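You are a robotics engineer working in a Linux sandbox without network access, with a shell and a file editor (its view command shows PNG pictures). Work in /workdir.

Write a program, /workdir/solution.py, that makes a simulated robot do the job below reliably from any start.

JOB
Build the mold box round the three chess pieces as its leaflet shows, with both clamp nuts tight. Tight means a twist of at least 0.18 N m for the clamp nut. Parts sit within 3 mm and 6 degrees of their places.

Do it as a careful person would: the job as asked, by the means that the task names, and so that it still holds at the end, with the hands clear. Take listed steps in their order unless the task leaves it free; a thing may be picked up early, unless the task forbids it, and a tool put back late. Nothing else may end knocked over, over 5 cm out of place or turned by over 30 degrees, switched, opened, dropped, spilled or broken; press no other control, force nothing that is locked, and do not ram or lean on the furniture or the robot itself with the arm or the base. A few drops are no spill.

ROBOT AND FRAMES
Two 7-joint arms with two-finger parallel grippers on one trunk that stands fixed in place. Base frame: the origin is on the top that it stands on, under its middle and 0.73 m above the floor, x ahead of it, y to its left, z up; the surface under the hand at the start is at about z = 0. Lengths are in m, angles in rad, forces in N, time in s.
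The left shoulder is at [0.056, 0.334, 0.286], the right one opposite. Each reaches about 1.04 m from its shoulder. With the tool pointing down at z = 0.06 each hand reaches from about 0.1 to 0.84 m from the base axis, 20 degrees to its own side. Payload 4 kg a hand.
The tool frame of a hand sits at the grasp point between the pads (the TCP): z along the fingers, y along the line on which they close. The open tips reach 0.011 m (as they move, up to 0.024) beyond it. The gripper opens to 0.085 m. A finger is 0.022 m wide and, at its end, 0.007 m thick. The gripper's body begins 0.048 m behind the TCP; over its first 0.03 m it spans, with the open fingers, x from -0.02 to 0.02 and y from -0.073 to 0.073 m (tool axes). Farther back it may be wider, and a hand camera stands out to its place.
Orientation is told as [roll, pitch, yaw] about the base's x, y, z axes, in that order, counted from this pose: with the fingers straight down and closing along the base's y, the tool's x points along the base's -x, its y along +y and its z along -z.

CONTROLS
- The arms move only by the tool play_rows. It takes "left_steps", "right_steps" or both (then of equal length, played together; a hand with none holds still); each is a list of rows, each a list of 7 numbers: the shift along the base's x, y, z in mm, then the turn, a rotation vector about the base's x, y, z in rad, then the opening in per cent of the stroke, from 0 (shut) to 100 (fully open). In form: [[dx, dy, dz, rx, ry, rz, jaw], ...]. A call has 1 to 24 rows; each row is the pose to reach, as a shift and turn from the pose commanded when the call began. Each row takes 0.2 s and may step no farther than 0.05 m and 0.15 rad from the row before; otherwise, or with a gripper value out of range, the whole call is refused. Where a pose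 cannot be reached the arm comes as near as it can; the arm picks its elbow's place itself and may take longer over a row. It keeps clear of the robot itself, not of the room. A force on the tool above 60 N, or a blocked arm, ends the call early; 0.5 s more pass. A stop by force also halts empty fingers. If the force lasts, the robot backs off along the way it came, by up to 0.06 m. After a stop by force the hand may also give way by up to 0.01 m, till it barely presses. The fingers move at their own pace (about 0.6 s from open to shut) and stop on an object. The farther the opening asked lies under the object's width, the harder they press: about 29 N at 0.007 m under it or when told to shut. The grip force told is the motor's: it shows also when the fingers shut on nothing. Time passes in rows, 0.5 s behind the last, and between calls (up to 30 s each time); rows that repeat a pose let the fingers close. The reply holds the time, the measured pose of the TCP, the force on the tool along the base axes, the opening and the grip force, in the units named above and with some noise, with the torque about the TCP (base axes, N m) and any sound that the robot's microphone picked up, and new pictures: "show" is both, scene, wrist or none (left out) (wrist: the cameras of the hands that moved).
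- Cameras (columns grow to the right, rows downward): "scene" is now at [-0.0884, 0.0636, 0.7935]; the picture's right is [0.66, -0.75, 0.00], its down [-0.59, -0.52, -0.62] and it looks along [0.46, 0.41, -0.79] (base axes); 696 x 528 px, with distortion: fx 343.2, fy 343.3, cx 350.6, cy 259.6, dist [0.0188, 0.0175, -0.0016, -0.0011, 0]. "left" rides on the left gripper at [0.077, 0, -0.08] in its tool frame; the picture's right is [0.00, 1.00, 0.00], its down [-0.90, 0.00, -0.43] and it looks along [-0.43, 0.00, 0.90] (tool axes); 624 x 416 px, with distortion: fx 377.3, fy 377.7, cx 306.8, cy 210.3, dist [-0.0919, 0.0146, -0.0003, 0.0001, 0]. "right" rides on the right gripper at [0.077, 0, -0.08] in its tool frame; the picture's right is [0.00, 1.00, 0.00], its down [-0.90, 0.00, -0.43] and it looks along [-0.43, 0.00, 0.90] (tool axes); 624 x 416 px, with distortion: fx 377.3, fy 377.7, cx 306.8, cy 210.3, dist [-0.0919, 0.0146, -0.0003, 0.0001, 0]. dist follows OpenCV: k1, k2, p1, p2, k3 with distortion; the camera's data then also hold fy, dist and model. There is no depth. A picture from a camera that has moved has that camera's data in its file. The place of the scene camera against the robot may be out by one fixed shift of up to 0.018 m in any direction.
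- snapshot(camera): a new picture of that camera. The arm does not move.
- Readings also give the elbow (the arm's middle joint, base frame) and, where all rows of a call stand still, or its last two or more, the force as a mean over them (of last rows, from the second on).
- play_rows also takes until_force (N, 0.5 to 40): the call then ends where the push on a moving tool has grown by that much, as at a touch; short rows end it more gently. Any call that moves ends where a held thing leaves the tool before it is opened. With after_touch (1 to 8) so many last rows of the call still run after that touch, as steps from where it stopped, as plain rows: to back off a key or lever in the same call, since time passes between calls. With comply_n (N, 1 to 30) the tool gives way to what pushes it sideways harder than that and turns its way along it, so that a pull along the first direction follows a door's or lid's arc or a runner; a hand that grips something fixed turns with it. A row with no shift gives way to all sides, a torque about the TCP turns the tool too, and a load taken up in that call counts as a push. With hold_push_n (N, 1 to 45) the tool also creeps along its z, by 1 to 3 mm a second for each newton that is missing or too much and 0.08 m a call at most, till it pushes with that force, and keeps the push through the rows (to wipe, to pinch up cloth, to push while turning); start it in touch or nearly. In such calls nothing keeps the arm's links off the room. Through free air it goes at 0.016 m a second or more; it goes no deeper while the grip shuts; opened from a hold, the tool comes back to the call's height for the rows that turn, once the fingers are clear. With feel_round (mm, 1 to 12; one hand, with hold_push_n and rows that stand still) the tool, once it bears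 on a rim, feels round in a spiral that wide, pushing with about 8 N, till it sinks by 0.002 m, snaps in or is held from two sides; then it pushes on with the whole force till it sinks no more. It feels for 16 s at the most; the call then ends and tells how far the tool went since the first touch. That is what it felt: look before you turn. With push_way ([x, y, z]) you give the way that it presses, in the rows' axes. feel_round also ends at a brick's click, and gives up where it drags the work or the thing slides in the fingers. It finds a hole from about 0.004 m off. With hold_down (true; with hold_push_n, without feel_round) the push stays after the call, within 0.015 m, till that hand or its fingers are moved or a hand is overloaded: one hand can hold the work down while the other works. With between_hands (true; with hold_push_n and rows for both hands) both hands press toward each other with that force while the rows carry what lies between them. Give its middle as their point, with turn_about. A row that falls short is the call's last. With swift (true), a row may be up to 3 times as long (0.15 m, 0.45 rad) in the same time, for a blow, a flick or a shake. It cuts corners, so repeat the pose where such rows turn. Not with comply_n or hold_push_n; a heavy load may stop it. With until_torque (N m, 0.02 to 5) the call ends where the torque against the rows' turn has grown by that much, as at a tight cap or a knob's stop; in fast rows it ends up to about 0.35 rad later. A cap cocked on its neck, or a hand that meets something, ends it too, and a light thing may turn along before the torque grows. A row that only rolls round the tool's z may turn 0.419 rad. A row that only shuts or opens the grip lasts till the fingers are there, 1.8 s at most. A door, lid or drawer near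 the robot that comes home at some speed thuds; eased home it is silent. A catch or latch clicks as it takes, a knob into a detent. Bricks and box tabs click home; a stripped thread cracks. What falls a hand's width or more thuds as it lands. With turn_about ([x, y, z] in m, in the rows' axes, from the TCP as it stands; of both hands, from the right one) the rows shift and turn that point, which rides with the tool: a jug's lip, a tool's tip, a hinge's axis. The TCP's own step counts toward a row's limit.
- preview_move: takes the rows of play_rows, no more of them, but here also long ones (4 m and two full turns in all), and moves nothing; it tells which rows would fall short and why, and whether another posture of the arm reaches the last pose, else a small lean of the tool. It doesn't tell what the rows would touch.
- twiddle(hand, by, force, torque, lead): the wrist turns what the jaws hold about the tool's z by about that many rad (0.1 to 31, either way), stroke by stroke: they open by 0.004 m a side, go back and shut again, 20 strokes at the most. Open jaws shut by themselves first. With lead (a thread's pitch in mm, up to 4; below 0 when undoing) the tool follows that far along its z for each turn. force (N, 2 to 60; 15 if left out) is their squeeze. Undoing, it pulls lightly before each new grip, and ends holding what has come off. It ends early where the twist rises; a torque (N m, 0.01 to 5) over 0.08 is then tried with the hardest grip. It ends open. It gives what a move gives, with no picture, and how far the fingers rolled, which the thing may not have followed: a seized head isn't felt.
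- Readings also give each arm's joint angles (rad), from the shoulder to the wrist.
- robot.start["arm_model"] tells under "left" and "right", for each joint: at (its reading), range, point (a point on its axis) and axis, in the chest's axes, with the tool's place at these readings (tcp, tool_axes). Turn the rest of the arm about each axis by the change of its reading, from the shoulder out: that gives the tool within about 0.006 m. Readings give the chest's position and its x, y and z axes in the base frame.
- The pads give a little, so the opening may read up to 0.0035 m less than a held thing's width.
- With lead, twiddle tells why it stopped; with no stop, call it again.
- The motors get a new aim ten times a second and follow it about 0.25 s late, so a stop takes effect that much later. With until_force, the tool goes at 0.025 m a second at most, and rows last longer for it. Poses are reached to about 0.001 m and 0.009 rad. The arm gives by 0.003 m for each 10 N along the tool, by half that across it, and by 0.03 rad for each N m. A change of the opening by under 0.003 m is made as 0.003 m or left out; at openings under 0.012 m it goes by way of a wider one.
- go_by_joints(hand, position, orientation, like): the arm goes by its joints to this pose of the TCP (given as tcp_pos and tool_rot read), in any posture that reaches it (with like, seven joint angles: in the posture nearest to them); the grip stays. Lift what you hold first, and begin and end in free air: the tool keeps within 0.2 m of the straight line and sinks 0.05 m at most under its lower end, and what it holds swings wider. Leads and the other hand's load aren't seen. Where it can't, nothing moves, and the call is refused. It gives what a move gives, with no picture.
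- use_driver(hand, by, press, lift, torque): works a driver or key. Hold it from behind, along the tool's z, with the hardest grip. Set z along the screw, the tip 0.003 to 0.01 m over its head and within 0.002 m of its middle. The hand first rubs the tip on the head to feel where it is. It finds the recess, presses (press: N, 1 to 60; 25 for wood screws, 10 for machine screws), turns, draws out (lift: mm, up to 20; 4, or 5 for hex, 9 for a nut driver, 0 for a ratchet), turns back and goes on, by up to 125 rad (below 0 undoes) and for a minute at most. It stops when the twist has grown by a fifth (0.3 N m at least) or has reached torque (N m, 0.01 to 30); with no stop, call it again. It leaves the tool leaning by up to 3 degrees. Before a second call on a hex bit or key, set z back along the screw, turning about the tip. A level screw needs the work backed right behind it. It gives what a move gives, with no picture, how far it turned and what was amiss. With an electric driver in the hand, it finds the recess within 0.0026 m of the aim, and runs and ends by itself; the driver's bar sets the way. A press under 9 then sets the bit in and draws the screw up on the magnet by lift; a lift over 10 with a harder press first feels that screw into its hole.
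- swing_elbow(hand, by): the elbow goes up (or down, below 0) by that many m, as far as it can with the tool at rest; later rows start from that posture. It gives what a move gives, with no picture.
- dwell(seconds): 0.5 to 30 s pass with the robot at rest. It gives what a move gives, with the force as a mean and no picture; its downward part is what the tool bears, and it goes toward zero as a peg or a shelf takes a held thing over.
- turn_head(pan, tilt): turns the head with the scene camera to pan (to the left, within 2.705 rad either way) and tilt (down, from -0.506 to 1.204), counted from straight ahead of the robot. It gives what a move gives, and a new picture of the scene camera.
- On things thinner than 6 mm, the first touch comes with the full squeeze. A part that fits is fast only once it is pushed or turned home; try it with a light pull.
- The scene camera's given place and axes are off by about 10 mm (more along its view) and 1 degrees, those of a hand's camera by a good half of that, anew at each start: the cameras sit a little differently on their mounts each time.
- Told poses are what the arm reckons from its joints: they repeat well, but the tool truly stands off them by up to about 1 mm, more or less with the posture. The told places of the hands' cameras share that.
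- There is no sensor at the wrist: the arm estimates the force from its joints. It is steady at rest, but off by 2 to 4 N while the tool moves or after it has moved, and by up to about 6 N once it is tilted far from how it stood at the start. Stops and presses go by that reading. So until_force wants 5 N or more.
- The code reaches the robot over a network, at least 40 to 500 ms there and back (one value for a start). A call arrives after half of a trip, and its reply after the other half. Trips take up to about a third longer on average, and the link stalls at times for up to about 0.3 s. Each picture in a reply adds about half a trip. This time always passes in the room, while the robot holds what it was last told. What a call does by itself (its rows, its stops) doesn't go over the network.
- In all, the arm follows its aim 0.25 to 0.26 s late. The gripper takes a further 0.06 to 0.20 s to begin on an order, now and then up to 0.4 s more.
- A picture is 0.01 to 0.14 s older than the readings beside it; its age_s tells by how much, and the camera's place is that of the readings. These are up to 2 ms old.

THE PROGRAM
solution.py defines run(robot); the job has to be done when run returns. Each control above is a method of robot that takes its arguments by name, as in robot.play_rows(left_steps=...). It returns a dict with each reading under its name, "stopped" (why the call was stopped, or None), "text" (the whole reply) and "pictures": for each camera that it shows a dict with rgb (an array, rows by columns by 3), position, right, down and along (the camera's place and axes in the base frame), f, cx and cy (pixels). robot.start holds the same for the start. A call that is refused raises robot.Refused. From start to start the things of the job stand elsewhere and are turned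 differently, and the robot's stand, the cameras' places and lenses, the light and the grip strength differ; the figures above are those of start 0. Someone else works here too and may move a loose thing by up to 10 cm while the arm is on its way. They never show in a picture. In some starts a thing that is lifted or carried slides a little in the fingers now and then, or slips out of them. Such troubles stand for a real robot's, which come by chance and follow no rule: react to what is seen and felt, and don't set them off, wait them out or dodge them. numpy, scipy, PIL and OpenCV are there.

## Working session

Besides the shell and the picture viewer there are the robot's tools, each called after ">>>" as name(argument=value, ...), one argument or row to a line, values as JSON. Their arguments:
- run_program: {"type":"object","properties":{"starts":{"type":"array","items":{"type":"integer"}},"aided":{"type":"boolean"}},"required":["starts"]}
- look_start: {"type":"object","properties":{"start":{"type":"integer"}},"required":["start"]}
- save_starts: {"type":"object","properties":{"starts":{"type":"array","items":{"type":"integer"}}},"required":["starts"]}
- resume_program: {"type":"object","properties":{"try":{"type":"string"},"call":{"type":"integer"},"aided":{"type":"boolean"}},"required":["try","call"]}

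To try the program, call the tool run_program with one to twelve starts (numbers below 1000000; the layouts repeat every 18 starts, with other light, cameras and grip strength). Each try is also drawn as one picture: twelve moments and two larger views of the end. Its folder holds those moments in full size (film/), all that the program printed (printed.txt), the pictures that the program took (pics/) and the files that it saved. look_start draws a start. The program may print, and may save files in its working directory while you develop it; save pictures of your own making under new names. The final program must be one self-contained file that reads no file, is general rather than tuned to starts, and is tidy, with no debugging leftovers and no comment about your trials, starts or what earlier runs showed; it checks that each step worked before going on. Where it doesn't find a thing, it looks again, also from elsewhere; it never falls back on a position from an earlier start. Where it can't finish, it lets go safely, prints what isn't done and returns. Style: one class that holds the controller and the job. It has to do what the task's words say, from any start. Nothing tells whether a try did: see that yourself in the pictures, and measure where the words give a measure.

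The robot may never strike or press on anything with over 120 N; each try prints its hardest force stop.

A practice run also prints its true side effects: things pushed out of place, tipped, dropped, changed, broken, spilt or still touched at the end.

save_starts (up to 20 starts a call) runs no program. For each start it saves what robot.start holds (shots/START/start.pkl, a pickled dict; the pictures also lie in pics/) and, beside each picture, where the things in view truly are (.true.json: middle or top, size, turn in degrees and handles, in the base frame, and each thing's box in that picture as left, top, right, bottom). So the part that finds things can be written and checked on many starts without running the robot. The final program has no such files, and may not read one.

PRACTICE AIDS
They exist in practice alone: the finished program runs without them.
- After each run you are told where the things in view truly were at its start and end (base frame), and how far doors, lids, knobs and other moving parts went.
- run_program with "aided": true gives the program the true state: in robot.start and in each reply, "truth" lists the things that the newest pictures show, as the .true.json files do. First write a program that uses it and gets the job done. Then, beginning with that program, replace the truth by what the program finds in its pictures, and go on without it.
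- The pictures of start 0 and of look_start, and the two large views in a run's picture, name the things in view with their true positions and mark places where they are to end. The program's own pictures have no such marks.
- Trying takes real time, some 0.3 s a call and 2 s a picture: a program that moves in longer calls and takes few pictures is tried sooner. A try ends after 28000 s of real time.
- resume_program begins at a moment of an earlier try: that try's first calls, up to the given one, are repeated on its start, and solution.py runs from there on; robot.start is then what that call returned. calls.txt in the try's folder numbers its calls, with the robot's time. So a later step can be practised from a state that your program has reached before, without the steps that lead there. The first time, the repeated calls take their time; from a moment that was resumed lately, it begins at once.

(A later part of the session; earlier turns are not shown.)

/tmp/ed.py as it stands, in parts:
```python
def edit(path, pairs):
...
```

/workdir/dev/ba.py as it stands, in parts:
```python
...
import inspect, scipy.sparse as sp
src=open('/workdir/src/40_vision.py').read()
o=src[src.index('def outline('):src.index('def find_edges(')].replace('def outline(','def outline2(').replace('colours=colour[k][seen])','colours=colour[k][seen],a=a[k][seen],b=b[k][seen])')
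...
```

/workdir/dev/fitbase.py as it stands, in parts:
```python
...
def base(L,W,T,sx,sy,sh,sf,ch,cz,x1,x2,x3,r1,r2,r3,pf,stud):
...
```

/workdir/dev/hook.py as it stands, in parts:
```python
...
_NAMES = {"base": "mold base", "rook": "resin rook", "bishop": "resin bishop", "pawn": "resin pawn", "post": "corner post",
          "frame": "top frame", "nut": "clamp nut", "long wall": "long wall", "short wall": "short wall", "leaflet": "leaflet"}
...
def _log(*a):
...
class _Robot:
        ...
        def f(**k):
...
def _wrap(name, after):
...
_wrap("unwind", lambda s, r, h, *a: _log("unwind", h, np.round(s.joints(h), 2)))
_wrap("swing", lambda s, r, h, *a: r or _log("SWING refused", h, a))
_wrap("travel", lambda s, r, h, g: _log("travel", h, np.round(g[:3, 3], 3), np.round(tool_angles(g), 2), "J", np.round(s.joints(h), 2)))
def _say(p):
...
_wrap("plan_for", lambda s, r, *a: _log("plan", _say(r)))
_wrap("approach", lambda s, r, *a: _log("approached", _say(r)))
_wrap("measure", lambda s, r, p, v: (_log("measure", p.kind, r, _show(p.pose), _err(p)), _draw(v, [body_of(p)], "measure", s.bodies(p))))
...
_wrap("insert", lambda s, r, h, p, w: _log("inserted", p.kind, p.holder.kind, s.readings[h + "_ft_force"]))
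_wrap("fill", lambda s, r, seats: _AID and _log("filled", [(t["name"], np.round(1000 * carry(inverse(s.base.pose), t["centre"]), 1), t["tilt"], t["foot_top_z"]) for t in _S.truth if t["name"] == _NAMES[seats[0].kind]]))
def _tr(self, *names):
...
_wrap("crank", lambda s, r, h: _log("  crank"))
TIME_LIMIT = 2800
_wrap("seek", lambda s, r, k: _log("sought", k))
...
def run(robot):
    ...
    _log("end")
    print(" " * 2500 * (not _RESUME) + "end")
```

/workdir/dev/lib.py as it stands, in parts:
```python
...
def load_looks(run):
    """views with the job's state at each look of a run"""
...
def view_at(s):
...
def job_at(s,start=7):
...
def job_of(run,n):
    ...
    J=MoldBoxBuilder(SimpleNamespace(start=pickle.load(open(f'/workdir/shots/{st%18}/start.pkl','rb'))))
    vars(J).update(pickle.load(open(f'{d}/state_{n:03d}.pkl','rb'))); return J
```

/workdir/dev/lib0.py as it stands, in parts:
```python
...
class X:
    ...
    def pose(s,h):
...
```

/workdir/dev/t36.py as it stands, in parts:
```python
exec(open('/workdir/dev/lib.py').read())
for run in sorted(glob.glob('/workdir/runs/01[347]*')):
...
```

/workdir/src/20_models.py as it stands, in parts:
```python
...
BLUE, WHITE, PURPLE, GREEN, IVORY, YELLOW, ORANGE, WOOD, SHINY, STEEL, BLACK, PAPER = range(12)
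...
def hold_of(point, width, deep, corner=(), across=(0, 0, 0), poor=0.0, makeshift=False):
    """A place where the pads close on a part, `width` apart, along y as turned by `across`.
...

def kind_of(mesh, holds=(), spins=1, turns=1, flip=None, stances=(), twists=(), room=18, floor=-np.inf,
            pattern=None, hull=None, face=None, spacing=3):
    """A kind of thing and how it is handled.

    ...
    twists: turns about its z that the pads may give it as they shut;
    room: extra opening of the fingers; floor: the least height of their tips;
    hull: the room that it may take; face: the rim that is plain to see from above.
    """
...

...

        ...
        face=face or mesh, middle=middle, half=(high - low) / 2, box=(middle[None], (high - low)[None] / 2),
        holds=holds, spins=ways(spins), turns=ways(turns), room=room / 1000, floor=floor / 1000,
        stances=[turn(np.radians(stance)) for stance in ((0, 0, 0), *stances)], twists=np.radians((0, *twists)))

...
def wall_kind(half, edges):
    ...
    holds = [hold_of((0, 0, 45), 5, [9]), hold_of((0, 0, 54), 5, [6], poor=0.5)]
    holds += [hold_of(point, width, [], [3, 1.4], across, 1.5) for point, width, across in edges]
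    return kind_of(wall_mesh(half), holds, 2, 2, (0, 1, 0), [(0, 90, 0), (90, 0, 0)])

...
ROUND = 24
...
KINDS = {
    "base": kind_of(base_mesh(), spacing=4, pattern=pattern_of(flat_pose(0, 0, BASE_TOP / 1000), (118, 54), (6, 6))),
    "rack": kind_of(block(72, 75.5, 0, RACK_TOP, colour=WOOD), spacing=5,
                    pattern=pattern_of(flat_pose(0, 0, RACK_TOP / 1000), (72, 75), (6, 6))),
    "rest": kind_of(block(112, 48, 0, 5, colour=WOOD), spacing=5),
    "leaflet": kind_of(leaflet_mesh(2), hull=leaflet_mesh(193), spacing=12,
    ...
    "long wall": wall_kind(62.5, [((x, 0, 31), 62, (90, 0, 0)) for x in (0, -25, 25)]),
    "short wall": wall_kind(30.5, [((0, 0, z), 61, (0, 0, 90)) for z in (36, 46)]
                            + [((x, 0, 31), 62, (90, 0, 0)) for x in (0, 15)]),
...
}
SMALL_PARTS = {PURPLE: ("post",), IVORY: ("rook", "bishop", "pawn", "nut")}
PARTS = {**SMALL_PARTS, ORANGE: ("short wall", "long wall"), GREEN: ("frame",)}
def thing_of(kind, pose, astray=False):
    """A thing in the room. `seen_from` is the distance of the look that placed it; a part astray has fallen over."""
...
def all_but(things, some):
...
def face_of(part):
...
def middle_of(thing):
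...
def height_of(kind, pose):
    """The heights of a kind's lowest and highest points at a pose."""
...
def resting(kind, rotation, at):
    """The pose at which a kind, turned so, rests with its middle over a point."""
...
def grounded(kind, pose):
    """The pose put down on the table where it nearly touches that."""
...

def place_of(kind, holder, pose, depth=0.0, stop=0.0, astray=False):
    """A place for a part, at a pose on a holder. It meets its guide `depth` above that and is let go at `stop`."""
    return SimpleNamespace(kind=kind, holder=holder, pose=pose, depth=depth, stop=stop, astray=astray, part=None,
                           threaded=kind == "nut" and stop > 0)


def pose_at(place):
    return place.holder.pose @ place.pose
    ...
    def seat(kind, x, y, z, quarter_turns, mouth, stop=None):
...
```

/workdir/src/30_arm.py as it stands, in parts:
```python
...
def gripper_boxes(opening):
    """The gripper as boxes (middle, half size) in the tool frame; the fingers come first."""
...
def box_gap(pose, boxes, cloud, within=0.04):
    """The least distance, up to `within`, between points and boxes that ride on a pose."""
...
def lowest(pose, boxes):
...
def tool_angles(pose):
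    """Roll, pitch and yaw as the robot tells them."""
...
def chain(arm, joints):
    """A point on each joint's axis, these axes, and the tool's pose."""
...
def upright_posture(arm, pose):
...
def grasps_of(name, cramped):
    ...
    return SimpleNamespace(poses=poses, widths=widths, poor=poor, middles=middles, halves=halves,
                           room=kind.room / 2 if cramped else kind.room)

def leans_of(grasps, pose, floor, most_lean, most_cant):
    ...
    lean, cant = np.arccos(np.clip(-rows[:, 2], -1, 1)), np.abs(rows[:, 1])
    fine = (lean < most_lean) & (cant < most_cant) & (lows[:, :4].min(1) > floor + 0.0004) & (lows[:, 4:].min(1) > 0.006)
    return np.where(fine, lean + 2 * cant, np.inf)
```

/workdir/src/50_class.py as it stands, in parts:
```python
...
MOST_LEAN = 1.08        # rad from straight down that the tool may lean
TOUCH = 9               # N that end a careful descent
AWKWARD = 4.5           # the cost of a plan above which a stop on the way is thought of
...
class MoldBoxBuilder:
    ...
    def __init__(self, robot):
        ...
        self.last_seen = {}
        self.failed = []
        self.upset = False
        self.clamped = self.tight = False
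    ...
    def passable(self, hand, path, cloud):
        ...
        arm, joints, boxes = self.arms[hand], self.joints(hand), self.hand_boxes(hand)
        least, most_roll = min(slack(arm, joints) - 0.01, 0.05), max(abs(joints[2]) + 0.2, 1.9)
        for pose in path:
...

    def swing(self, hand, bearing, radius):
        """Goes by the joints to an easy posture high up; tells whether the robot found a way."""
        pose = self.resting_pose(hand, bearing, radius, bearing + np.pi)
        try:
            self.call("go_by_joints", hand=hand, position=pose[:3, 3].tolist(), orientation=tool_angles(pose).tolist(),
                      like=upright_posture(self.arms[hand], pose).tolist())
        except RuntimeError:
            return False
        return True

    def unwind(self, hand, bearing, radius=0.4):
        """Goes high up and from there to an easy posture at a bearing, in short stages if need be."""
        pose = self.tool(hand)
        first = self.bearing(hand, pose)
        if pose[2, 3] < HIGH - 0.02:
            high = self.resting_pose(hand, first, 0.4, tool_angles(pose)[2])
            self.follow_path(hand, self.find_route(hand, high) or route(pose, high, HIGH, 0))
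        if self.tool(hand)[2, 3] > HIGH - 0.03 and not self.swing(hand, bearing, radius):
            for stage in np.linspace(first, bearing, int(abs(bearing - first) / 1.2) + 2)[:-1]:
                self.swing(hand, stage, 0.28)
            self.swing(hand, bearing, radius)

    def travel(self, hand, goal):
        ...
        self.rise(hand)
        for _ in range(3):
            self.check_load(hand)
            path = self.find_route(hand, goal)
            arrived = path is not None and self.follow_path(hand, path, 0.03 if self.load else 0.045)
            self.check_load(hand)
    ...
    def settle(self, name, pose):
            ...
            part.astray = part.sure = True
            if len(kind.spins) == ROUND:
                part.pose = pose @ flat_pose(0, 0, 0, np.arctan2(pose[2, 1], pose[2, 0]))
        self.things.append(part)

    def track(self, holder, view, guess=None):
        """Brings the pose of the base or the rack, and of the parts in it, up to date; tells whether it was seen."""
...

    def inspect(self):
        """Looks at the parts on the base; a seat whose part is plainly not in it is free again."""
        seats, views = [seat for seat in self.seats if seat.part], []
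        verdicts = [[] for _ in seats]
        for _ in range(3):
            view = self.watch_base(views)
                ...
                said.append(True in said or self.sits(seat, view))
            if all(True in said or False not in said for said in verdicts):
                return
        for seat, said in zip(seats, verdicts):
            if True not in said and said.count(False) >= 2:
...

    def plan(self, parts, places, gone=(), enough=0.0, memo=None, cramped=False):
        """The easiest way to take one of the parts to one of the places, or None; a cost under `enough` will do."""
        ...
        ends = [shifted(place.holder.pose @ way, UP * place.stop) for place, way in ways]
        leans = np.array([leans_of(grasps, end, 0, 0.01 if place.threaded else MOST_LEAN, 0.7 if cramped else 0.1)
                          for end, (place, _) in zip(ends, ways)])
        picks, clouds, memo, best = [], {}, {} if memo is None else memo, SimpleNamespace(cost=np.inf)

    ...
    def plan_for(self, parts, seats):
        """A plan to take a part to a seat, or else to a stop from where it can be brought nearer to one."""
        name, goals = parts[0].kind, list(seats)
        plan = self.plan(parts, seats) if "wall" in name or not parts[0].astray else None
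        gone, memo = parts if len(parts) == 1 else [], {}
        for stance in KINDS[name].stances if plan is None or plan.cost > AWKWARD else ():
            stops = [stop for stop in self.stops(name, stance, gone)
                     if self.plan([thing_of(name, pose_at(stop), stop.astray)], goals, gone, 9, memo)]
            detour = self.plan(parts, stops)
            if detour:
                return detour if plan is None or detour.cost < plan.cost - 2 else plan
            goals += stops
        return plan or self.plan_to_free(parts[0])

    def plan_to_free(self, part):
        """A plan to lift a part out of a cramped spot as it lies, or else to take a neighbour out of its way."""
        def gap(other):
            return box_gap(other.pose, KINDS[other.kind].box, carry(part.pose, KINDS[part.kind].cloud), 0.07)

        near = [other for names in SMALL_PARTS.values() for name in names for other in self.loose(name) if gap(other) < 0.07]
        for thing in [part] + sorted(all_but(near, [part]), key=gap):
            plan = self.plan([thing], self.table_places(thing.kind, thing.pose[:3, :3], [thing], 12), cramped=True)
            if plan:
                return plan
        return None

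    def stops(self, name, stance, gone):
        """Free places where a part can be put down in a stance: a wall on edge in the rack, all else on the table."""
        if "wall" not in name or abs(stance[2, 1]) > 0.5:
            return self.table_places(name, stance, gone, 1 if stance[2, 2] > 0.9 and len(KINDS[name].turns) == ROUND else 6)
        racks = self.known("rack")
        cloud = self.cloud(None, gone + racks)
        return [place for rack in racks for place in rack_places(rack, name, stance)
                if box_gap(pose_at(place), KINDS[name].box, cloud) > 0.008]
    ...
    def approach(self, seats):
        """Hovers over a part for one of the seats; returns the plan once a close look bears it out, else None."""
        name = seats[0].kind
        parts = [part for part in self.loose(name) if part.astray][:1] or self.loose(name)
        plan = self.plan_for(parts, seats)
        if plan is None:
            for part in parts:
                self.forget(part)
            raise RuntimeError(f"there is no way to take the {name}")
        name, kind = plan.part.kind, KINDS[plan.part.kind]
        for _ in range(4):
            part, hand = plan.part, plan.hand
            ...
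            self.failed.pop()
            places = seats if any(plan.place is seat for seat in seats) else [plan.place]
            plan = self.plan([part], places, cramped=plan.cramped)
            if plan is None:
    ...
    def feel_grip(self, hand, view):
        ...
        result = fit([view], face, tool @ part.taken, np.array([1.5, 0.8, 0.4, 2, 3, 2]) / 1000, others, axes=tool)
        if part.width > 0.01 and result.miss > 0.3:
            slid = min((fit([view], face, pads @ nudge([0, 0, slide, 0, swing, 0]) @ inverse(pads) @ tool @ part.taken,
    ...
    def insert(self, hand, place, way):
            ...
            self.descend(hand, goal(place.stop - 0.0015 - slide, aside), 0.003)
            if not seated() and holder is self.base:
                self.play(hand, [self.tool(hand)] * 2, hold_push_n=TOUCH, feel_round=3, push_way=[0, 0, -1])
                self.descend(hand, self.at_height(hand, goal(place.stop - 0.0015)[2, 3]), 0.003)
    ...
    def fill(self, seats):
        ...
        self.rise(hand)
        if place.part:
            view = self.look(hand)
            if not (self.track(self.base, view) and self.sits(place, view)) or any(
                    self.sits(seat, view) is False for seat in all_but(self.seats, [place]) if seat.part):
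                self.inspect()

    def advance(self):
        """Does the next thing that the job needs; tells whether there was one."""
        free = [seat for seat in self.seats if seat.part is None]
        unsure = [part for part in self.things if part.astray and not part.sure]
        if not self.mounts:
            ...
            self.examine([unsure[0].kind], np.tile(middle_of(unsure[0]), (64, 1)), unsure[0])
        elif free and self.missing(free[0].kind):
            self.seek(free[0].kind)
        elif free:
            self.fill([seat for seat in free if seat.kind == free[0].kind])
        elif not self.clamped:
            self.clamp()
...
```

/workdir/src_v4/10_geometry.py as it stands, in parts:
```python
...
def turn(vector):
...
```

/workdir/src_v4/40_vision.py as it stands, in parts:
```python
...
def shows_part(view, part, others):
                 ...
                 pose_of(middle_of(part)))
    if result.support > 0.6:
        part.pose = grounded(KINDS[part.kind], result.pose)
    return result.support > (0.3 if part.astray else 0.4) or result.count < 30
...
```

View /workdir/v/a.jpg

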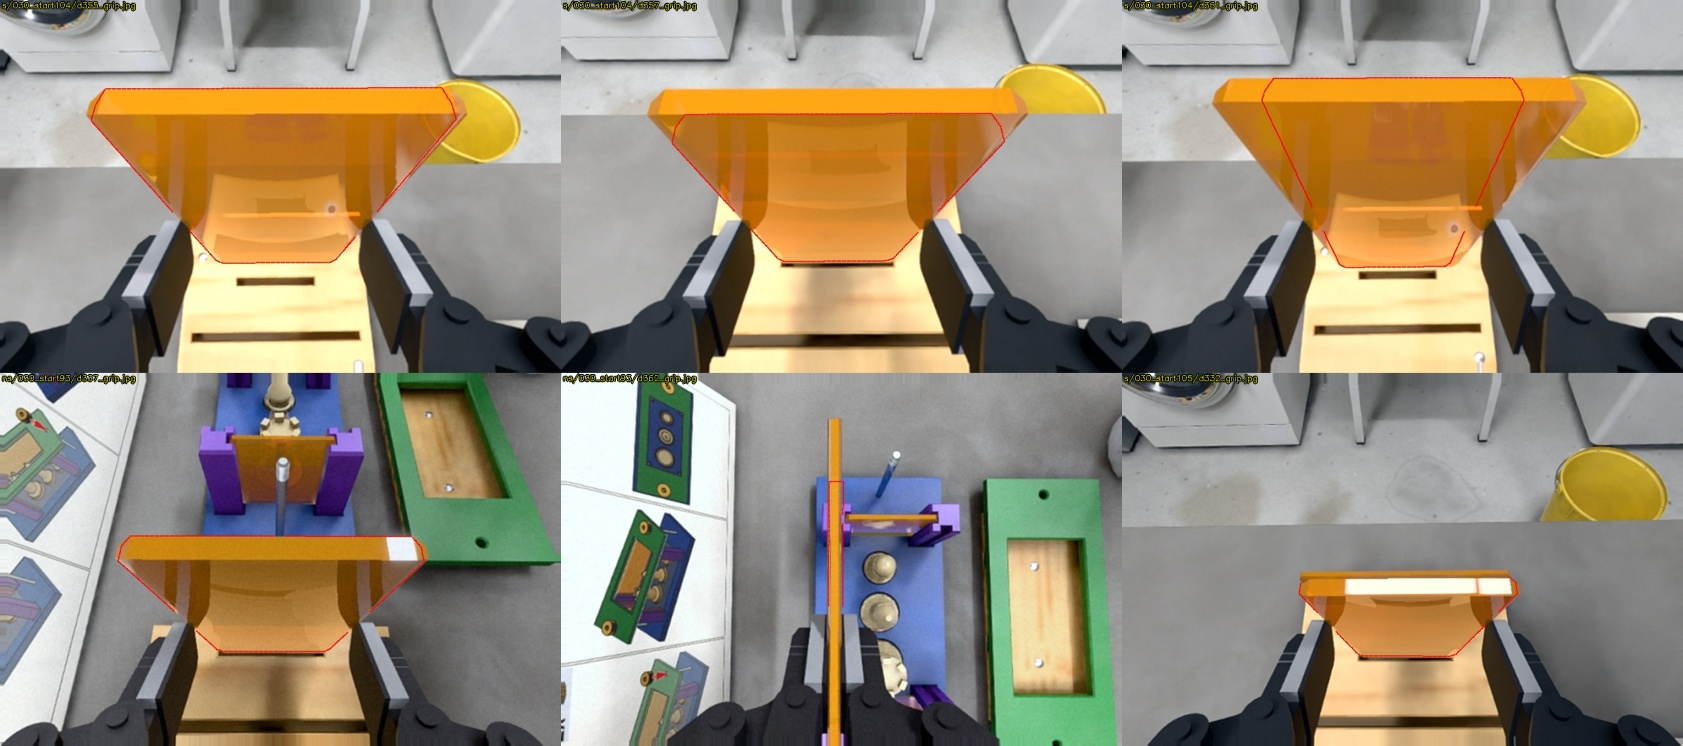

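```bash
cd /workdir && cat > dev/t50.py <<'EOF'
# held walls: where does the orange strip end, against where it should
import sys,re; sys.path.insert(0,'/workdir/dev')
from lib import *
def strip_end(view,part,pose,others):
    kind=KINDS[part.kind]
    up=pose if pose[2,2]>0 else pose@kind.turns[2]
    end=np.sign(carry(inverse(up),view.pose[:3,3])[0])
    xs=np.arange(-14,15,2)/1000
    pts=carry(up,np.c_[end*(kind.half[0]-0.0015+xs),0*xs,0*xs+0.0615])
    seen=in_sight(view,pts,[])
    o=sample(colour_mask(view,ORANGE),project(view,pts)[None])[0]>0.5
    ob=[b for b in others if b[0].colours[0]==ORANGE]
    behind=sample(grown(silhouette(view,ob),3),project(view,pts)[None])[0]>0.5
    return ''.join(' ' if not s else ('O' if b else '#') if a else '.' for s,a,b in zip(seen,o,behind))
for run in sorted(glob.glob('/workdir/runs/'+sys.argv[1]+'*')):
    name=run.split('/')[-1]
    txt=open(run+'/printed.txt').read().split('\n')
    grips={int(l[1:5].split()[0]):l for l in txt if '  grip' in l and l.startswith('[')}
    for s in load_looks(name):
        if s['load'] and 'wall' in s['load']['kind'] and s['load']['width']<0.01 and s['n'] in grips:
            J=job_at(s,int(name.split('start')[1])); v=view_at(s); part=J.load; tool=s['tool']
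            r=fit([v],face_of(part),tool@part.taken,np.array([1.5,0.8,0.4,2,3,2])/1000,J.bodies(part),axes=tool)
            l=grips[s['n']]; e=re.search(r'err (\[.*\]).*tilt (\d+)',l)
            print(name[4:],s['n'],part.kind[:5],'lean %2.0f'%np.degrees(np.arccos(-tool[2,2])),'sup %.2f firm %.2f n %d'%(r.support,r.firmness,r.count),'|'+strip_end(v,part,tool@part.taken,J.bodies(part))+'|',(e.group(1)+' '+e.group(2)) if e else '')
EOF
python3 -W ignore dev/t50.py 029 > v/t50a.txt; python3 -W ignore dev/t50.py 030_start93 >> v/t50a.txt; python3 -W ignore dev/t50.py 030_start10 >> v/t50a.txt; wc -l v/t50a.txt; awk -F'|' '{print "|"$2"|"}' v/t50a.txt | sort | uniq -c | sort -rn | head -30; sort -k9,9n v/t50a.txt | head -24
```

```text
109 v/t50a.txt
     32 |###############|
     23 |#########......|
     14 |########.......|
     10 |############...|
      6 |#############..|
      4 |########....O..|
      4 |##############.|
      3 |###########....|
      2 |.##############|
      2 |               |
      1 |####...........|
      1 |#####..........|
      1 |#######.#......|
      1 |########......O|
      1 |#########...O..|
      1 |#########.....O|
      1 |#########..#...|
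      1 |##########.....|
      1 |##########.##..|
start105 363 long  lean 40 sup 0.85 firm 0.00 n 191 |####...........| [-3.3  0.4 -5.6] 180
start78 235 long  lean  1 sup 0.81 firm 0.00 n 270 |#########......| [-0.5 -1.  -0.4] 0
start93 362 long  lean 30 sup 0.92 firm 0.00 n 207 |###############| [-1.3 22.3 -3.6] 0
start93 370 long  lean 39 sup 0.92 firm 0.00 n 216 |###############| [-0.8 20.8 -7.1] 14
start93 372 long  lean 30 sup 0.91 firm 0.00 n 213 |###############| [-1.  21.5 -2.8] 3
start85 344 long  lean 30 sup 0.09 firm 0.07 n 295 |##########.....| [-8.3 -3.9 23.3] 19
start85 346 long  lean 30 sup 0.09 firm 0.07 n 246 |###########....| [-6.7 -4.5 23.4] 19
start105 361 long  lean 40 sup 0.88 firm 0.18 n 208 |#####..........| [-0.2  1.  -3.9] 179
start76 420 long  lean  0 sup 0.73 firm 0.27 n 262 |########.......| [-0.9  1.5 -0.2] 0
start93 364 long  lean 30 sup 0.92 firm 0.27 n 224 |###############| [-0.8 17.6  0.2] 3
start76 418 long  lean  0 sup 0.82 firm 0.28 n 267 |########.......| [-1.7  1.3 -0.3] 0
start75 308 long  lean  0 sup 0.74 firm 0.31 n 289 |#########......| [-0.3 -1.8 -0.7] 1
start78 255 long  lean  1 sup 0.58 firm 0.48 n 266 |#########......| [-0.2 -0.9 -1.2] 1
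start82 298 long  lean  0 sup 0.54 firm 0.52 n 250 |########.......| [-1.5 -1.9 -0.4] 0
start105 257 short lean  0 sup 0.65 firm 0.56 n 134 |###############| [-0.  -0.4 -0.7] 0
start78 192 short lean  0 sup 0.62 firm 0.57 n 157 |###############| [-0.4 -0.3  0.6] 0
start75 310 long  lean  0 sup 0.79 firm 0.58 n 285 |#########......| [-0.5 -0.4 -0.6] 0
start84 225 short lean  0 sup 0.57 firm 0.58 n 139 |#############..| [-0.5  0.5 -1.1] 1
start78 233 long  lean  0 sup 0.87 firm 0.59 n 260 |#########......| [-0.1 -0.  -0.3] 0
start82 235 short lean  0 sup 0.68 firm 0.59 n 133 |##############.| [-0.3 -0.2 -1.1] 1
start104 487 long  lean  0 sup 0.92 firm 0.61 n 260 |########.......| [1.  0.1 3.1] 0
start83 280 long  lean  0 sup 0.85 firm 0.61 n 273 |########....O..| [-1.  -0.2 -0.5] 0
start84 265 long  lean  0 sup 0.86 firm 0.61 n 261 |#########......| [-1.5 -0.1 -0.9] 0
start93 267 short lean  0 sup 0.70 firm 0.61 n 147 |###############| [0.4 0.1 0.3] 0
```

```bash
cd /workdir && cp -r src src_v5 && python3 - <<'EOF'
exec(open('/workdir/dev/ed.py').read())
edit('src/20_models.py',[
("""def kind_of(mesh, holds=(), spins=1, turns=1, flip=None, stances=(), twists=(), room=18, floor=-np.inf,
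            pattern=None, hull=None, face=None, spacing=3):""",
"""def kind_of(mesh, holds=(), spins=1, turns=1, flip=None, stances=(), twists=(), room=18, floor=-np.inf,
            skim=0.4, pattern=None, hull=None, face=None, spacing=3):"""),
("""    room: extra opening of the fingers; floor: the least height of their tips;
""","""    room: extra opening of the fingers; floor: the least height of their tips, and skim: that over the table;
"""),
("room=room / 1000, floor=floor / 1000,\n","room=room / 1000, floor=floor / 1000, skim=skim / 1000,\n"),
("""    \"\"\"A wall is held by its faces; one that lies flat is taken by two of its edges.\"\"\"""",
 """    \"\"\"A wall is held by its faces; one that lies flat is taken by two of its edges, with the tips on the table.\"\"\""""),
("hold_of(point, width, [], [3, 1.4], across, 1.5)","hold_of(point, width, [], [3, 2.2], across, 1.5)"),
("[(0, 90, 0), (90, 0, 0)])","[(0, 90, 0), (90, 0, 0)], skim=-1)"),
("for z in (36, 46)]","for z in (36, 46, 53)]"),
("""SMALL_PARTS = {""","""STEPS = (("rook", "bishop", "pawn"), ("post",), ("short wall", "long wall"), ("frame",), ("nut",))
SMALL_PARTS = {"""),
("""def place_of(""","""def laid_flat(kind, pose):
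    \"\"\"A wall's pose, made exactly flat where it lies nearly flat on the table.\"\"\"
    if height_of(kind, pose)[1] > 0.009:
        return pose
    rotation = turn(np.cross(pose[:3, 1], UP * np.sign(pose[2, 1]))) @ pose[:3, :3]
    return resting(kind, rotation, carry(pose, kind.middle) * [1, 1, 0])


def place_of("""),
("""    \"\"\"A place for a part, at a pose on a holder. It meets its guide `depth` above that and is let go at `stop`.\"\"\"
    return SimpleNamespace(kind=kind, holder=holder, pose=pose, depth=depth, stop=stop, astray=astray, part=None,
                           threaded=kind == "nut" and stop > 0)""",
"""    \"\"\"A place for a part, at a pose on a holder. It meets its guide `depth` above that and is let go at `stop`.

    The toll is the cost of getting on from there to a seat.
    \"\"\"
    return SimpleNamespace(kind=kind, holder=holder, pose=pose, depth=depth, stop=stop, astray=astray, part=None,
                           threaded=kind == "nut" and stop > 0, toll=0.0)"""),
])
edit('src/30_arm.py',[
("room=kind.room / 2 if cramped else kind.room)","room=kind.room / 2 if cramped else kind.room, skim=kind.skim)"),
("""    fine = (lean < most_lean) & (cant < most_cant) & (lows[:, :4].min(1) > floor + 0.0004) & (lows[:, 4:].min(1) > 0.006)
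    return np.where(fine, lean + 2 * cant, np.inf)""",
"""    clear = (lows[:, :4].min(1) > floor + grasps.skim) & (lows[:, 4:].min(1) > 0.006)
    return np.where(clear & (lean < most_lean) & (cant < most_cant), lean + 2 * cant, np.inf)"""),
])
edit('src/40_vision.py',[
("""    if result.support > 0.6:
        part.pose = grounded(KINDS[part.kind], result.pose)""",
"""    if result.support > 0.6 and ("wall" not in part.kind or result.firmness > 0.4):
        part.pose = grounded(KINDS[part.kind], result.pose)"""),
])
edit('src/50_class.py',[
("""        self.failed = []
""","""        self.failed, self.layovers = [], []
"""),
# staged swing
("""    def swing(self, hand, bearing, radius):
        \"\"\"Goes by the joints to an easy posture high up; tells whether the robot found a way.\"\"\"
        pose = self.resting_pose(hand, bearing, radius, bearing + np.pi)
        try:
            self.call("go_by_joints", hand=hand, position=pose[:3, 3].tolist(), orientation=tool_angles(pose).tolist(),
                      like=upright_posture(self.arms[hand], pose).tolist())
        except RuntimeError:
            return False
        return True

    def unwind(self, hand, bearing, radius=0.4):
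        \"\"\"Goes high up and from there to an easy posture at a bearing, in short stages if need be.\"\"\"
        pose = self.tool(hand)
        first = self.bearing(hand, pose)
        if pose[2, 3] < HIGH - 0.02:
            high = self.resting_pose(hand, first, 0.4, tool_angles(pose)[2])
            self.follow_path(hand, self.find_route(hand, high) or route(pose, high, HIGH, 0))
        if self.tool(hand)[2, 3] > HIGH - 0.03 and not self.swing(hand, bearing, radius):
            for stage in np.linspace(first, bearing, int(abs(bearing - first) / 1.2) + 2)[:-1]:
                self.swing(hand, stage, 0.28)
            self.swing(hand, bearing, radius)
""","""    def swing(self, hand, joints):
        \"\"\"Goes by the joints to a posture high up; tells whether the robot found a way.\"\"\"
        pose = chain(self.arms[hand], joints)[2]
        if min(pose[2, 3], self.tool(hand)[2, 3]) < HIGH - 0.04:
            return False
        try:
            self.call("go_by_joints", hand=hand, position=pose[:3, 3].tolist(), orientation=tool_angles(pose).tolist(),
                      like=joints.tolist())
        except RuntimeError:
            return False
        return True

    def unwind(self, hand, bearing, radius=0.4):
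        \"\"\"Goes high up and from there to an easy posture at a bearing, in short stages if need be.\"\"\"
        arm, pose = self.arms[hand], self.tool(hand)
        if pose[2, 3] < HIGH - 0.02:
            high = self.resting_pose(hand, self.bearing(hand, pose), 0.4, tool_angles(pose)[2])
            self.follow_path(hand, self.find_route(hand, high) or route(pose, high, HIGH, 0))
        goal = upright_posture(arm, self.resting_pose(hand, bearing, radius, bearing + np.pi))
        if not self.swing(hand, goal):
            start = self.joints(hand)
            for stage in np.linspace(start, goal, int(np.abs(goal - start).max() / 0.8) + 2)[1:]:
                self.swing(hand, stage)
"""),
("""            path = self.find_route(hand, goal)
            arrived =""","""            rolled_over = abs(self.joints(hand)[2]) > MOST_ROLL and not self.load and attempt == 0
            path = None if rolled_over else self.find_route(hand, goal)
            arrived ="""),
("""        for _ in range(3):
            self.check_load(hand)
            rolled""","""        for attempt in range(3):
            self.check_load(hand)
            rolled"""),
("max(abs(joints[2]) + 0.2, 1.9)","max(abs(joints[2]) + 0.2, MOST_ROLL)"),
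("""TOUCH = 9 ""","""MOST_ROLL = 1.9         # rad that the upper arm may roll before it counts as turned over
TOUCH = 9 """),
# settle
("""            if len(kind.spins) == ROUND:
                part.pose = pose @ flat_pose(0, 0, 0, np.arctan2(pose[2, 1], pose[2, 0]))
""","""            if len(kind.spins) == ROUND:
                part.pose = pose @ flat_pose(0, 0, 0, np.arctan2(pose[2, 1], pose[2, 0]))
            elif "wall" in name:
                part.pose = laid_flat(kind, pose)
"""),
# inspect
("""            if all(True in said or False not in said for said in verdicts):
                return
""","""            if all(True in said or (covered and False not in said) for said in verdicts):
                return
"""),
("""        verdicts = [[] for _ in seats]
""","""        verdicts, covered = [[] for _ in seats], any(seat.kind == "frame" for seat in seats)
"""),
# plan tolls
("""        leans = np.array([leans_of(grasps, end, 0, 0.01 if place.threaded else MOST_LEAN, 0.7 if cramped else 0.1)
                          for end, (place, _) in zip(ends, ways)])
""","""        leans = np.array([leans_of(grasps, end, 0, 0.01 if place.threaded else MOST_LEAN, 0.7 if cramped else 0.1)
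                          + self.toll(place) for end, (place, _) in zip(ends, ways)])
"""),
("""    def plan(self, parts""","""    def toll(self, place):
        \"\"\"The cost of going by way of a place; it grows each time that a part has been put down there.\"\"\"
        return place.toll + 2 * sum(np.allclose(pose_at(place), pose, atol=0.02) for pose in self.layovers)

    def plan(self, parts"""),
("""        name, goals = parts[0].kind, list(seats)
        plan = self.plan(parts, seats) if "wall" in name or not parts[0].astray else None
        gone, memo = parts if len(parts) == 1 else [], {}
        for stance in KINDS[name].stances if plan is None or plan.cost > AWKWARD else ():
            stops = [stop for stop in self.stops(name, stance, gone)
                     if self.plan([thing_of(name, pose_at(stop), stop.astray)], goals, gone, 9, memo)]
            detour = self.plan(parts, stops)
            if detour:
                return detour if plan is None or detour.cost < plan.cost - 2 else plan
            goals += stops
        return plan or self.plan_to_free(parts[0])
""","""        name, goals = parts[0].kind, list(seats)
        plan = None if parts[0].astray else self.plan(parts, seats)
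        gone, memo = parts if len(parts) == 1 else [], {}
        for legs, stance in enumerate(KINDS[name].stances if plan is None or plan.cost > AWKWARD else (), 1):
            stops = self.stops(name, stance, gone)
            for stop in stops:
                onward = self.plan([thing_of(name, pose_at(stop), stop.astray)], goals, gone, AWKWARD * legs, memo)
                stop.toll = onward.cost if onward else np.inf
            stops = [stop for stop in stops if stop.toll < np.inf]
            detour = self.plan(parts, stops)
            if detour:
                return detour if plan is None or detour.cost < plan.cost - 1 else plan
            goals += stops
        return plan or (self.plan(parts, seats) if "wall" in name else None)

    def plan_step(self, seats):
        \"\"\"A plan for one of a step's parts. Those astray come first, but may wait if they are not on the base.\"\"\"
        names = dict.fromkeys(seat.kind for seat in seats)
        groups = [[part] for name in names for part in self.loose(name) if part.astray]
        groups += filter(None, ([part for part in self.loose(name) if not part.astray] for name in names))
        for parts in groups:
            plan = self.plan_for(parts, [seat for seat in seats if seat.kind == parts[0].kind])
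            if plan or (parts[0].astray and box_gap(self.base.pose, KINDS["base"].box, [middle_of(parts[0])]) < 0.01):
                break
        plan = plan or self.plan_to_free(parts[0])
        if plan is None:
            for part in parts:
                self.forget(part)
            raise RuntimeError(f"there is no way to take the {parts[0].kind}")
        return plan
"""),
("""        name = seats[0].kind
        parts = [part for part in self.loose(name) if part.astray][:1] or self.loose(name)
        plan = self.plan_for(parts, seats)
        if plan is None:
            for part in parts:
                self.forget(part)
            raise RuntimeError(f"there is no way to take the {name}")
        name, kind = plan.part.kind, KINDS[plan.part.kind]
""","""        plan = self.plan_step(seats)
        name, kind = plan.part.kind, KINDS[plan.part.kind]
        places = [seat for seat in seats if seat.kind == name] if plan.place.holder is self.base else [plan.place]
"""),
("""            places = seats if any(plan.place is seat for seat in seats) else [plan.place]
""",""),
("if part.width > 0.01 and result.miss > 0.3:","if \"wall\" not in part.kind and result.miss > 0.3:"),
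("""            if not seated() and holder is self.base:
""","""            if not seated() and part.width < 0.04:
"""),
("""        \"\"\"Brings a part to one of the seats, which are all of one kind, or one stop nearer to them.\"\"\"""",
 """        \"\"\"Brings a part to one of a step's free seats, or one stop nearer to them, and checks the result.\"\"\""""),
("""        if place.part:
            view = self.look(hand)
            if not (self.track(self.base, view) and self.sits(place, view)) or any(
                    self.sits(seat, view) is False for seat in all_but(self.seats, [place]) if seat.part):
                self.inspect()
""","""        if not place.part:
            self.layovers.append(pose_at(place))
        elif len(seats) == 1 or not self.looks_right(self.look(hand), place):
            self.inspect()
"""),
("""    def inspect(self):
""","""    def looks_right(self, view, newest):
        \"\"\"Whether a picture shows the newest part in its seat, and no other one out of place.\"\"\"
        return self.track(self.base, view) and self.sits(newest, view) and not any(
            self.sits(seat, view) is False for seat in all_but(self.seats, [newest]) if seat.part)

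    def inspect(self):
"""),
("""        free = [seat for seat in self.seats if seat.part is None]
        unsure""","""        steps = ([seat for seat in self.seats if seat.kind in step and seat.part is None] for step in STEPS)
        free = next(filter(None, steps), [])
        missing = [seat.kind for seat in free if self.missing(seat.kind)]
        unsure"""),
("""        elif free and self.missing(free[0].kind):
            self.seek(free[0].kind)
        elif free:
            self.fill([seat for seat in free if seat.kind == free[0].kind])
""","""        elif missing:
            self.seek(missing[0])
        elif free:
            self.fill(free)
"""),
])
s=open('dev/hook.py').read()
s=s.replace('TIME_LIMIT = 2800','TIME_LIMIT = 2300').replace('_wrap("approach",','_wrap("plan_step", lambda s, r, *a: _log("plan_step", _say(r)))\n_wrap("approach",')
s=s.replace('_log("SWING refused", h, a))','_log("SWING refused", h, np.round(a[0], 2)))')
s=s.replace('if t["name"] == _NAMES[seats[0].kind]]','if t["name"] in [_NAMES[q.kind] for q in seats]]')
s=s.replace('print(" " * 2500 * (not _RESUME) + "end")','print(" " * 2500 * (not _RESUME) + "end")')
open('dev/hook.py','w').write(s)
s=open('dev/lib.py').read()
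s=s.replace("vars(J).update(pickle.load(open(f'{d}/state_{n:03d}.pkl','rb'))); return J","vars(J).update(pickle.load(open(f'{d}/state_{n:03d}.pkl','rb')))\n    for seat in J.seats: seat.toll=0.0\n    return J")
open('dev/lib.py','w').write(s)
EOF
cat > dev/t48.py <<'EOF'
import sys; sys.path.insert(0,'/workdir/dev')
from lib import *
def say(p):
    if not p: return "NONE"
    a, b = p.part.pose @ p.grasp, p.place.holder.pose @ p.way @ p.grasp
    return f"{p.part.kind} {p.part.pose[:2, 3].round(3)} {p.cost:.2f} toll {p.place.toll:.1f} {p.hand} lean {np.degrees(np.arccos(-a[2,2])):.0f}/{np.degrees(np.arccos(-b[2,2])):.0f} w{p.width*1000:.0f} tips {lowest(a,gripper_boxes(p.width))*1000:.1f} {'CRAMPED' * p.cramped} -> {p.place.holder.kind} {pose_at(p.place)[:3,3].round(3)} tilt {np.degrees(tilt_of(p.place.pose)):.0f} yaw {np.degrees(yaw_of(pose_at(p.place))):.0f}"
def play(J,limit=14):
    """plays the plans through as if all went well"""
    for _ in range(limit):
        steps=([seat for seat in J.seats if seat.kind in step and seat.part is None] for step in STEPS); free=next(filter(None,steps),[])
        if not free or free[0].kind=='frame': return True
        t=time.time()
        try: p=J.plan_step(free)
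        except RuntimeError as e: print('   ',e); return False
        print('   %4.1fs'%(time.time()-t),say(p))
        p.part.pose=pose_at(p.place); p.part.astray=p.place.astray
        if p.place.holder is J.base: p.place.part=p.part
        else: J.layovers.append(pose_at(p.place))
        if not any(t.astray for t in J.things) and p.place.holder is J.base: return True
if __name__=='__main__':
  for run,n in (('031_start109',304),('031_start109',325),('030_start95',434),('030_start98',236),('030_start90',263),('030_start94',513),('030_start103',315),('030_start106',300),('030_start96',305),('030_start104',344),('030_start93',325),('030_start105',320)):
    ns=sorted(int(f[-7:-4]) for f in glob.glob(f'/workdir/runs/{run}/state_???.pkl')); n=min(ns,key=lambda m:abs(m-n))
    J=job_of(run,n); print(run,n)
    for t in J.things:
        if t.astray and 'wall' in t.kind: t.pose=laid_flat(KINDS[t.kind],t.pose)
    play(J)
EOF
python3 -W ignore dev/t48.py
```

```text
031_start109 304
   11.8s post [0.1   0.225] 3.85 toll 1.2 right lean 30/30 w20 tips 27.1  -> table [0.465 0.17  0.   ] tilt 0 yaw -60
    0.8s post [0.465 0.17 ] 1.04 toll 0.0 left lean 0/0 w20 tips 45.0  -> base [0.333 0.497 0.008] tilt 0 yaw -90
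031_start109 325
   11.0s post [0.18 0.2 ] 2.24 toll 1.6 right lean 0/0 w20 tips 45.0  -> table [0.465 0.17  0.   ] tilt 0 yaw 60
    1.2s post [0.465 0.17 ] 1.36 toll 0.0 left lean 0/0 w20 tips 45.0  -> base [0.333 0.497 0.008] tilt 0 yaw -90
030_start95 434
    2.4s short wall [ 0.307 -0.186] 9.39 toll 2.3 left lean 50/40 w61 tips -0.6  -> rack [0.375 0.206 0.004] tilt 0 yaw -0
    2.1s short wall [0.375 0.206] 2.08 toll 0.0 left lean 0/0 w5 tips 52.0  -> base [ 0.355 -0.013  0.016] tilt 0 yaw -15
030_start98 236
    5.4s short wall [ 0.279 -0.196] 10.33 toll 7.7 left lean 0/0 w62 tips -0.5  -> table [ 0.453 -0.128  0.002] tilt 90 yaw -60
    0.9s short wall [ 0.453 -0.128] 7.70 toll 2.2 left lean 50/40 w61 tips -0.6  -> rack [0.374 0.284 0.004] tilt 0 yaw 0
    2.4s short wall [0.374 0.284] 2.16 toll 0.0 left lean 0/0 w5 tips 52.0  -> base [ 0.41  -0.005  0.016] tilt 0 yaw 20
030_start90 263
    0.7s short wall [0.384 0.129] 8.03 toll 2.2 left lean 50/40 w61 tips -0.6  -> rack [0.376 0.685 0.004] tilt 0 yaw 0
    1.5s short wall [0.376 0.685] 2.04 toll 0.0 left lean 0/0 w5 tips 52.0  -> base [0.368 0.506 0.016] tilt 0 yaw -2
030_start94 513
    4.3s short wall [0.325 0.834] 2.01 toll 0.0 left lean 0/0 w5 tips 52.0  -> base [0.308 0.64  0.016] tilt 0 yaw 12
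    3.5s short wall [0.461 0.322] 11.43 toll 8.7 left lean 0/0 w61 tips -0.5  -> table [0.156 0.78  0.002] tilt 90 yaw 60
    0.7s short wall [0.156 0.78 ] 8.74 toll 2.2 left lean 50/40 w61 tips -0.6  -> rack [0.325 0.834 0.004] tilt 0 yaw 0
    0.5s short wall [0.325 0.834] 2.11 toll 0.0 left lean 0/0 w5 tips 52.0  -> base [0.337 0.507 0.016] tilt 0 yaw 12
030_start103 311
    4.7s short wall [0.239 0.148] 10.98 toll 8.1 right lean 0/0 w62 tips -0.5  -> table [0.306 0.154 0.002] tilt 90 yaw 0
    0.8s short wall [0.306 0.154] 8.07 toll 2.4 left lean 50/40 w61 tips -0.6  -> rack [0.325 0.636 0.004] tilt 0 yaw -0
    1.4s short wall [0.325 0.636] 2.38 toll 0.0 left lean 0/0 w5 tips 52.0  -> base [0.307 0.442 0.016] tilt 0 yaw 7
030_start106 300
    0.7s short wall [0.406 0.191] 9.30 toll 2.2 left lean 50/40 w61 tips -0.6  -> rack [0.375 0.655 0.004] tilt 0 yaw 0
    1.3s short wall [0.375 0.655] 2.02 toll 0.0 left lean 0/0 w5 tips 52.0  -> base [0.358 0.53  0.016] tilt 0 yaw 3
030_start96 305
    2.9s long wall [ 0.295 -0.109] 8.05 toll 3.1 left lean 30/60 w62 tips -0.5  -> rack [0.343 0.425 0.066] tilt 90 yaw 0
    0.9s long wall [0.343 0.425] 5.61 toll 3.3 left lean 40/40 w5 tips 52.5  -> rack [0.343 0.385 0.066] tilt 90 yaw 0
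    1.0s long wall [0.343 0.385] 7.63 toll 3.3 left lean 40/40 w5 tips 52.5  -> rack [0.343 0.425 0.066] tilt 90 yaw 0
    0.9s long wall [0.343 0.425] 7.61 toll 3.3 left lean 40/40 w5 tips 52.5  -> rack [0.343 0.385 0.066] tilt 90 yaw 0
    1.0s long wall [0.343 0.385] 9.63 toll 3.3 left lean 40/40 w5 tips 52.5  -> rack [0.343 0.425 0.066] tilt 90 yaw 0
    0.9s long wall [0.343 0.425] 9.61 toll 3.3 left lean 40/40 w5 tips 52.5  -> rack [0.343 0.385 0.066] tilt 90 yaw 0
    1.0s long wall [0.343 0.385] 11.63 toll 3.3 left lean 40/40 w5 tips 52.5  -> rack [0.343 0.425 0.066] tilt 90 yaw 0
    0.9s long wall [0.343 0.425] 11.61 toll 3.3 left lean 40/40 w5 tips 52.5  -> rack [0.343 0.385 0.066] tilt 90 yaw 0
    1.1s long wall [0.343 0.385] 13.63 toll 3.3 left lean 40/40 w5 tips 52.5  -> rack [0.343 0.425 0.066] tilt 90 yaw 0
    1.0s long wall [0.343 0.425] 13.61 toll 3.3 left lean 40/40 w5 tips 52.5  -> rack [0.343 0.385 0.066] tilt 90 yaw 0
    1.1s long wall [0.343 0.385] 15.63 toll 3.3 left lean 40/40 w5 tips 52.5  -> rack [0.343 0.425 0.066] tilt 90 yaw 0
    1.0s long wall [0.343 0.425] 15.61 toll 3.3 left lean 40/40 w5 tips 52.5  -> rack [0.343 0.385 0.066] tilt 90 yaw 0
    1.1s long wall [0.343 0.385] 17.63 toll 3.3 left lean 40/40 w5 tips 52.5  -> rack [0.343 0.425 0.066] tilt 90 yaw 0
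    1.0s long wall [0.343 0.425] 17.61 toll 3.3 left lean 40/40 w5 tips 52.5  -> rack [0.343 0.385 0.066] tilt 90 yaw 0
030_start104 343
    1.5s long wall [ 0.349 -0.195] 8.72 toll 3.4 left lean 50/40 w62 tips -0.6  -> rack [0.344 0.205 0.066] tilt 90 yaw -0
    0.3s long wall [0.344 0.205] 4.75 toll 1.8 right lean 60/30 w5 tips 52.5  -> rack [0.375 0.245 0.004] tilt 0 yaw -0
    0.6s long wall [0.375 0.245] 1.18 toll 0.0 right lean 0/0 w5 tips 40.0  -> base [0.429 0.017 0.016] tilt 0 yaw -89
030_start93 325
    0.7s long wall [0.385 0.196] 8.21 toll 3.0 left lean 40/50 w62 tips -0.6  -> rack [0.293 0.655 0.066] tilt 90 yaw 0
    0.2s long wall [0.293 0.655] 3.83 toll 1.2 left lean 60/30 w5 tips 19.1  -> rack [0.324 0.695 0.004] tilt 0 yaw 0
    0.6s long wall [0.324 0.695] 1.19 toll 0.0 left lean 0/0 w5 tips 40.0  -> base [0.356 0.48  0.016] tilt 0 yaw -90
030_start105 315
    0.6s long wall [0.161 0.08 ] 8.22 toll 3.1 left lean 40/50 w62 tips -0.6  -> rack [ 0.606 -0.044  0.066] tilt 90 yaw -90
    0.4s long wall [ 0.606 -0.044] 3.88 toll 1.1 left lean 50/40 w5 tips 41.7  -> rack [ 0.646 -0.075  0.004] tilt 0 yaw -90
    0.4s long wall [ 0.646 -0.075] 1.14 toll 0.0 right lean 0/0 w5 tips 40.0  -> base [ 0.433 -0.034  0.016] tilt 0 yaw 180
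```

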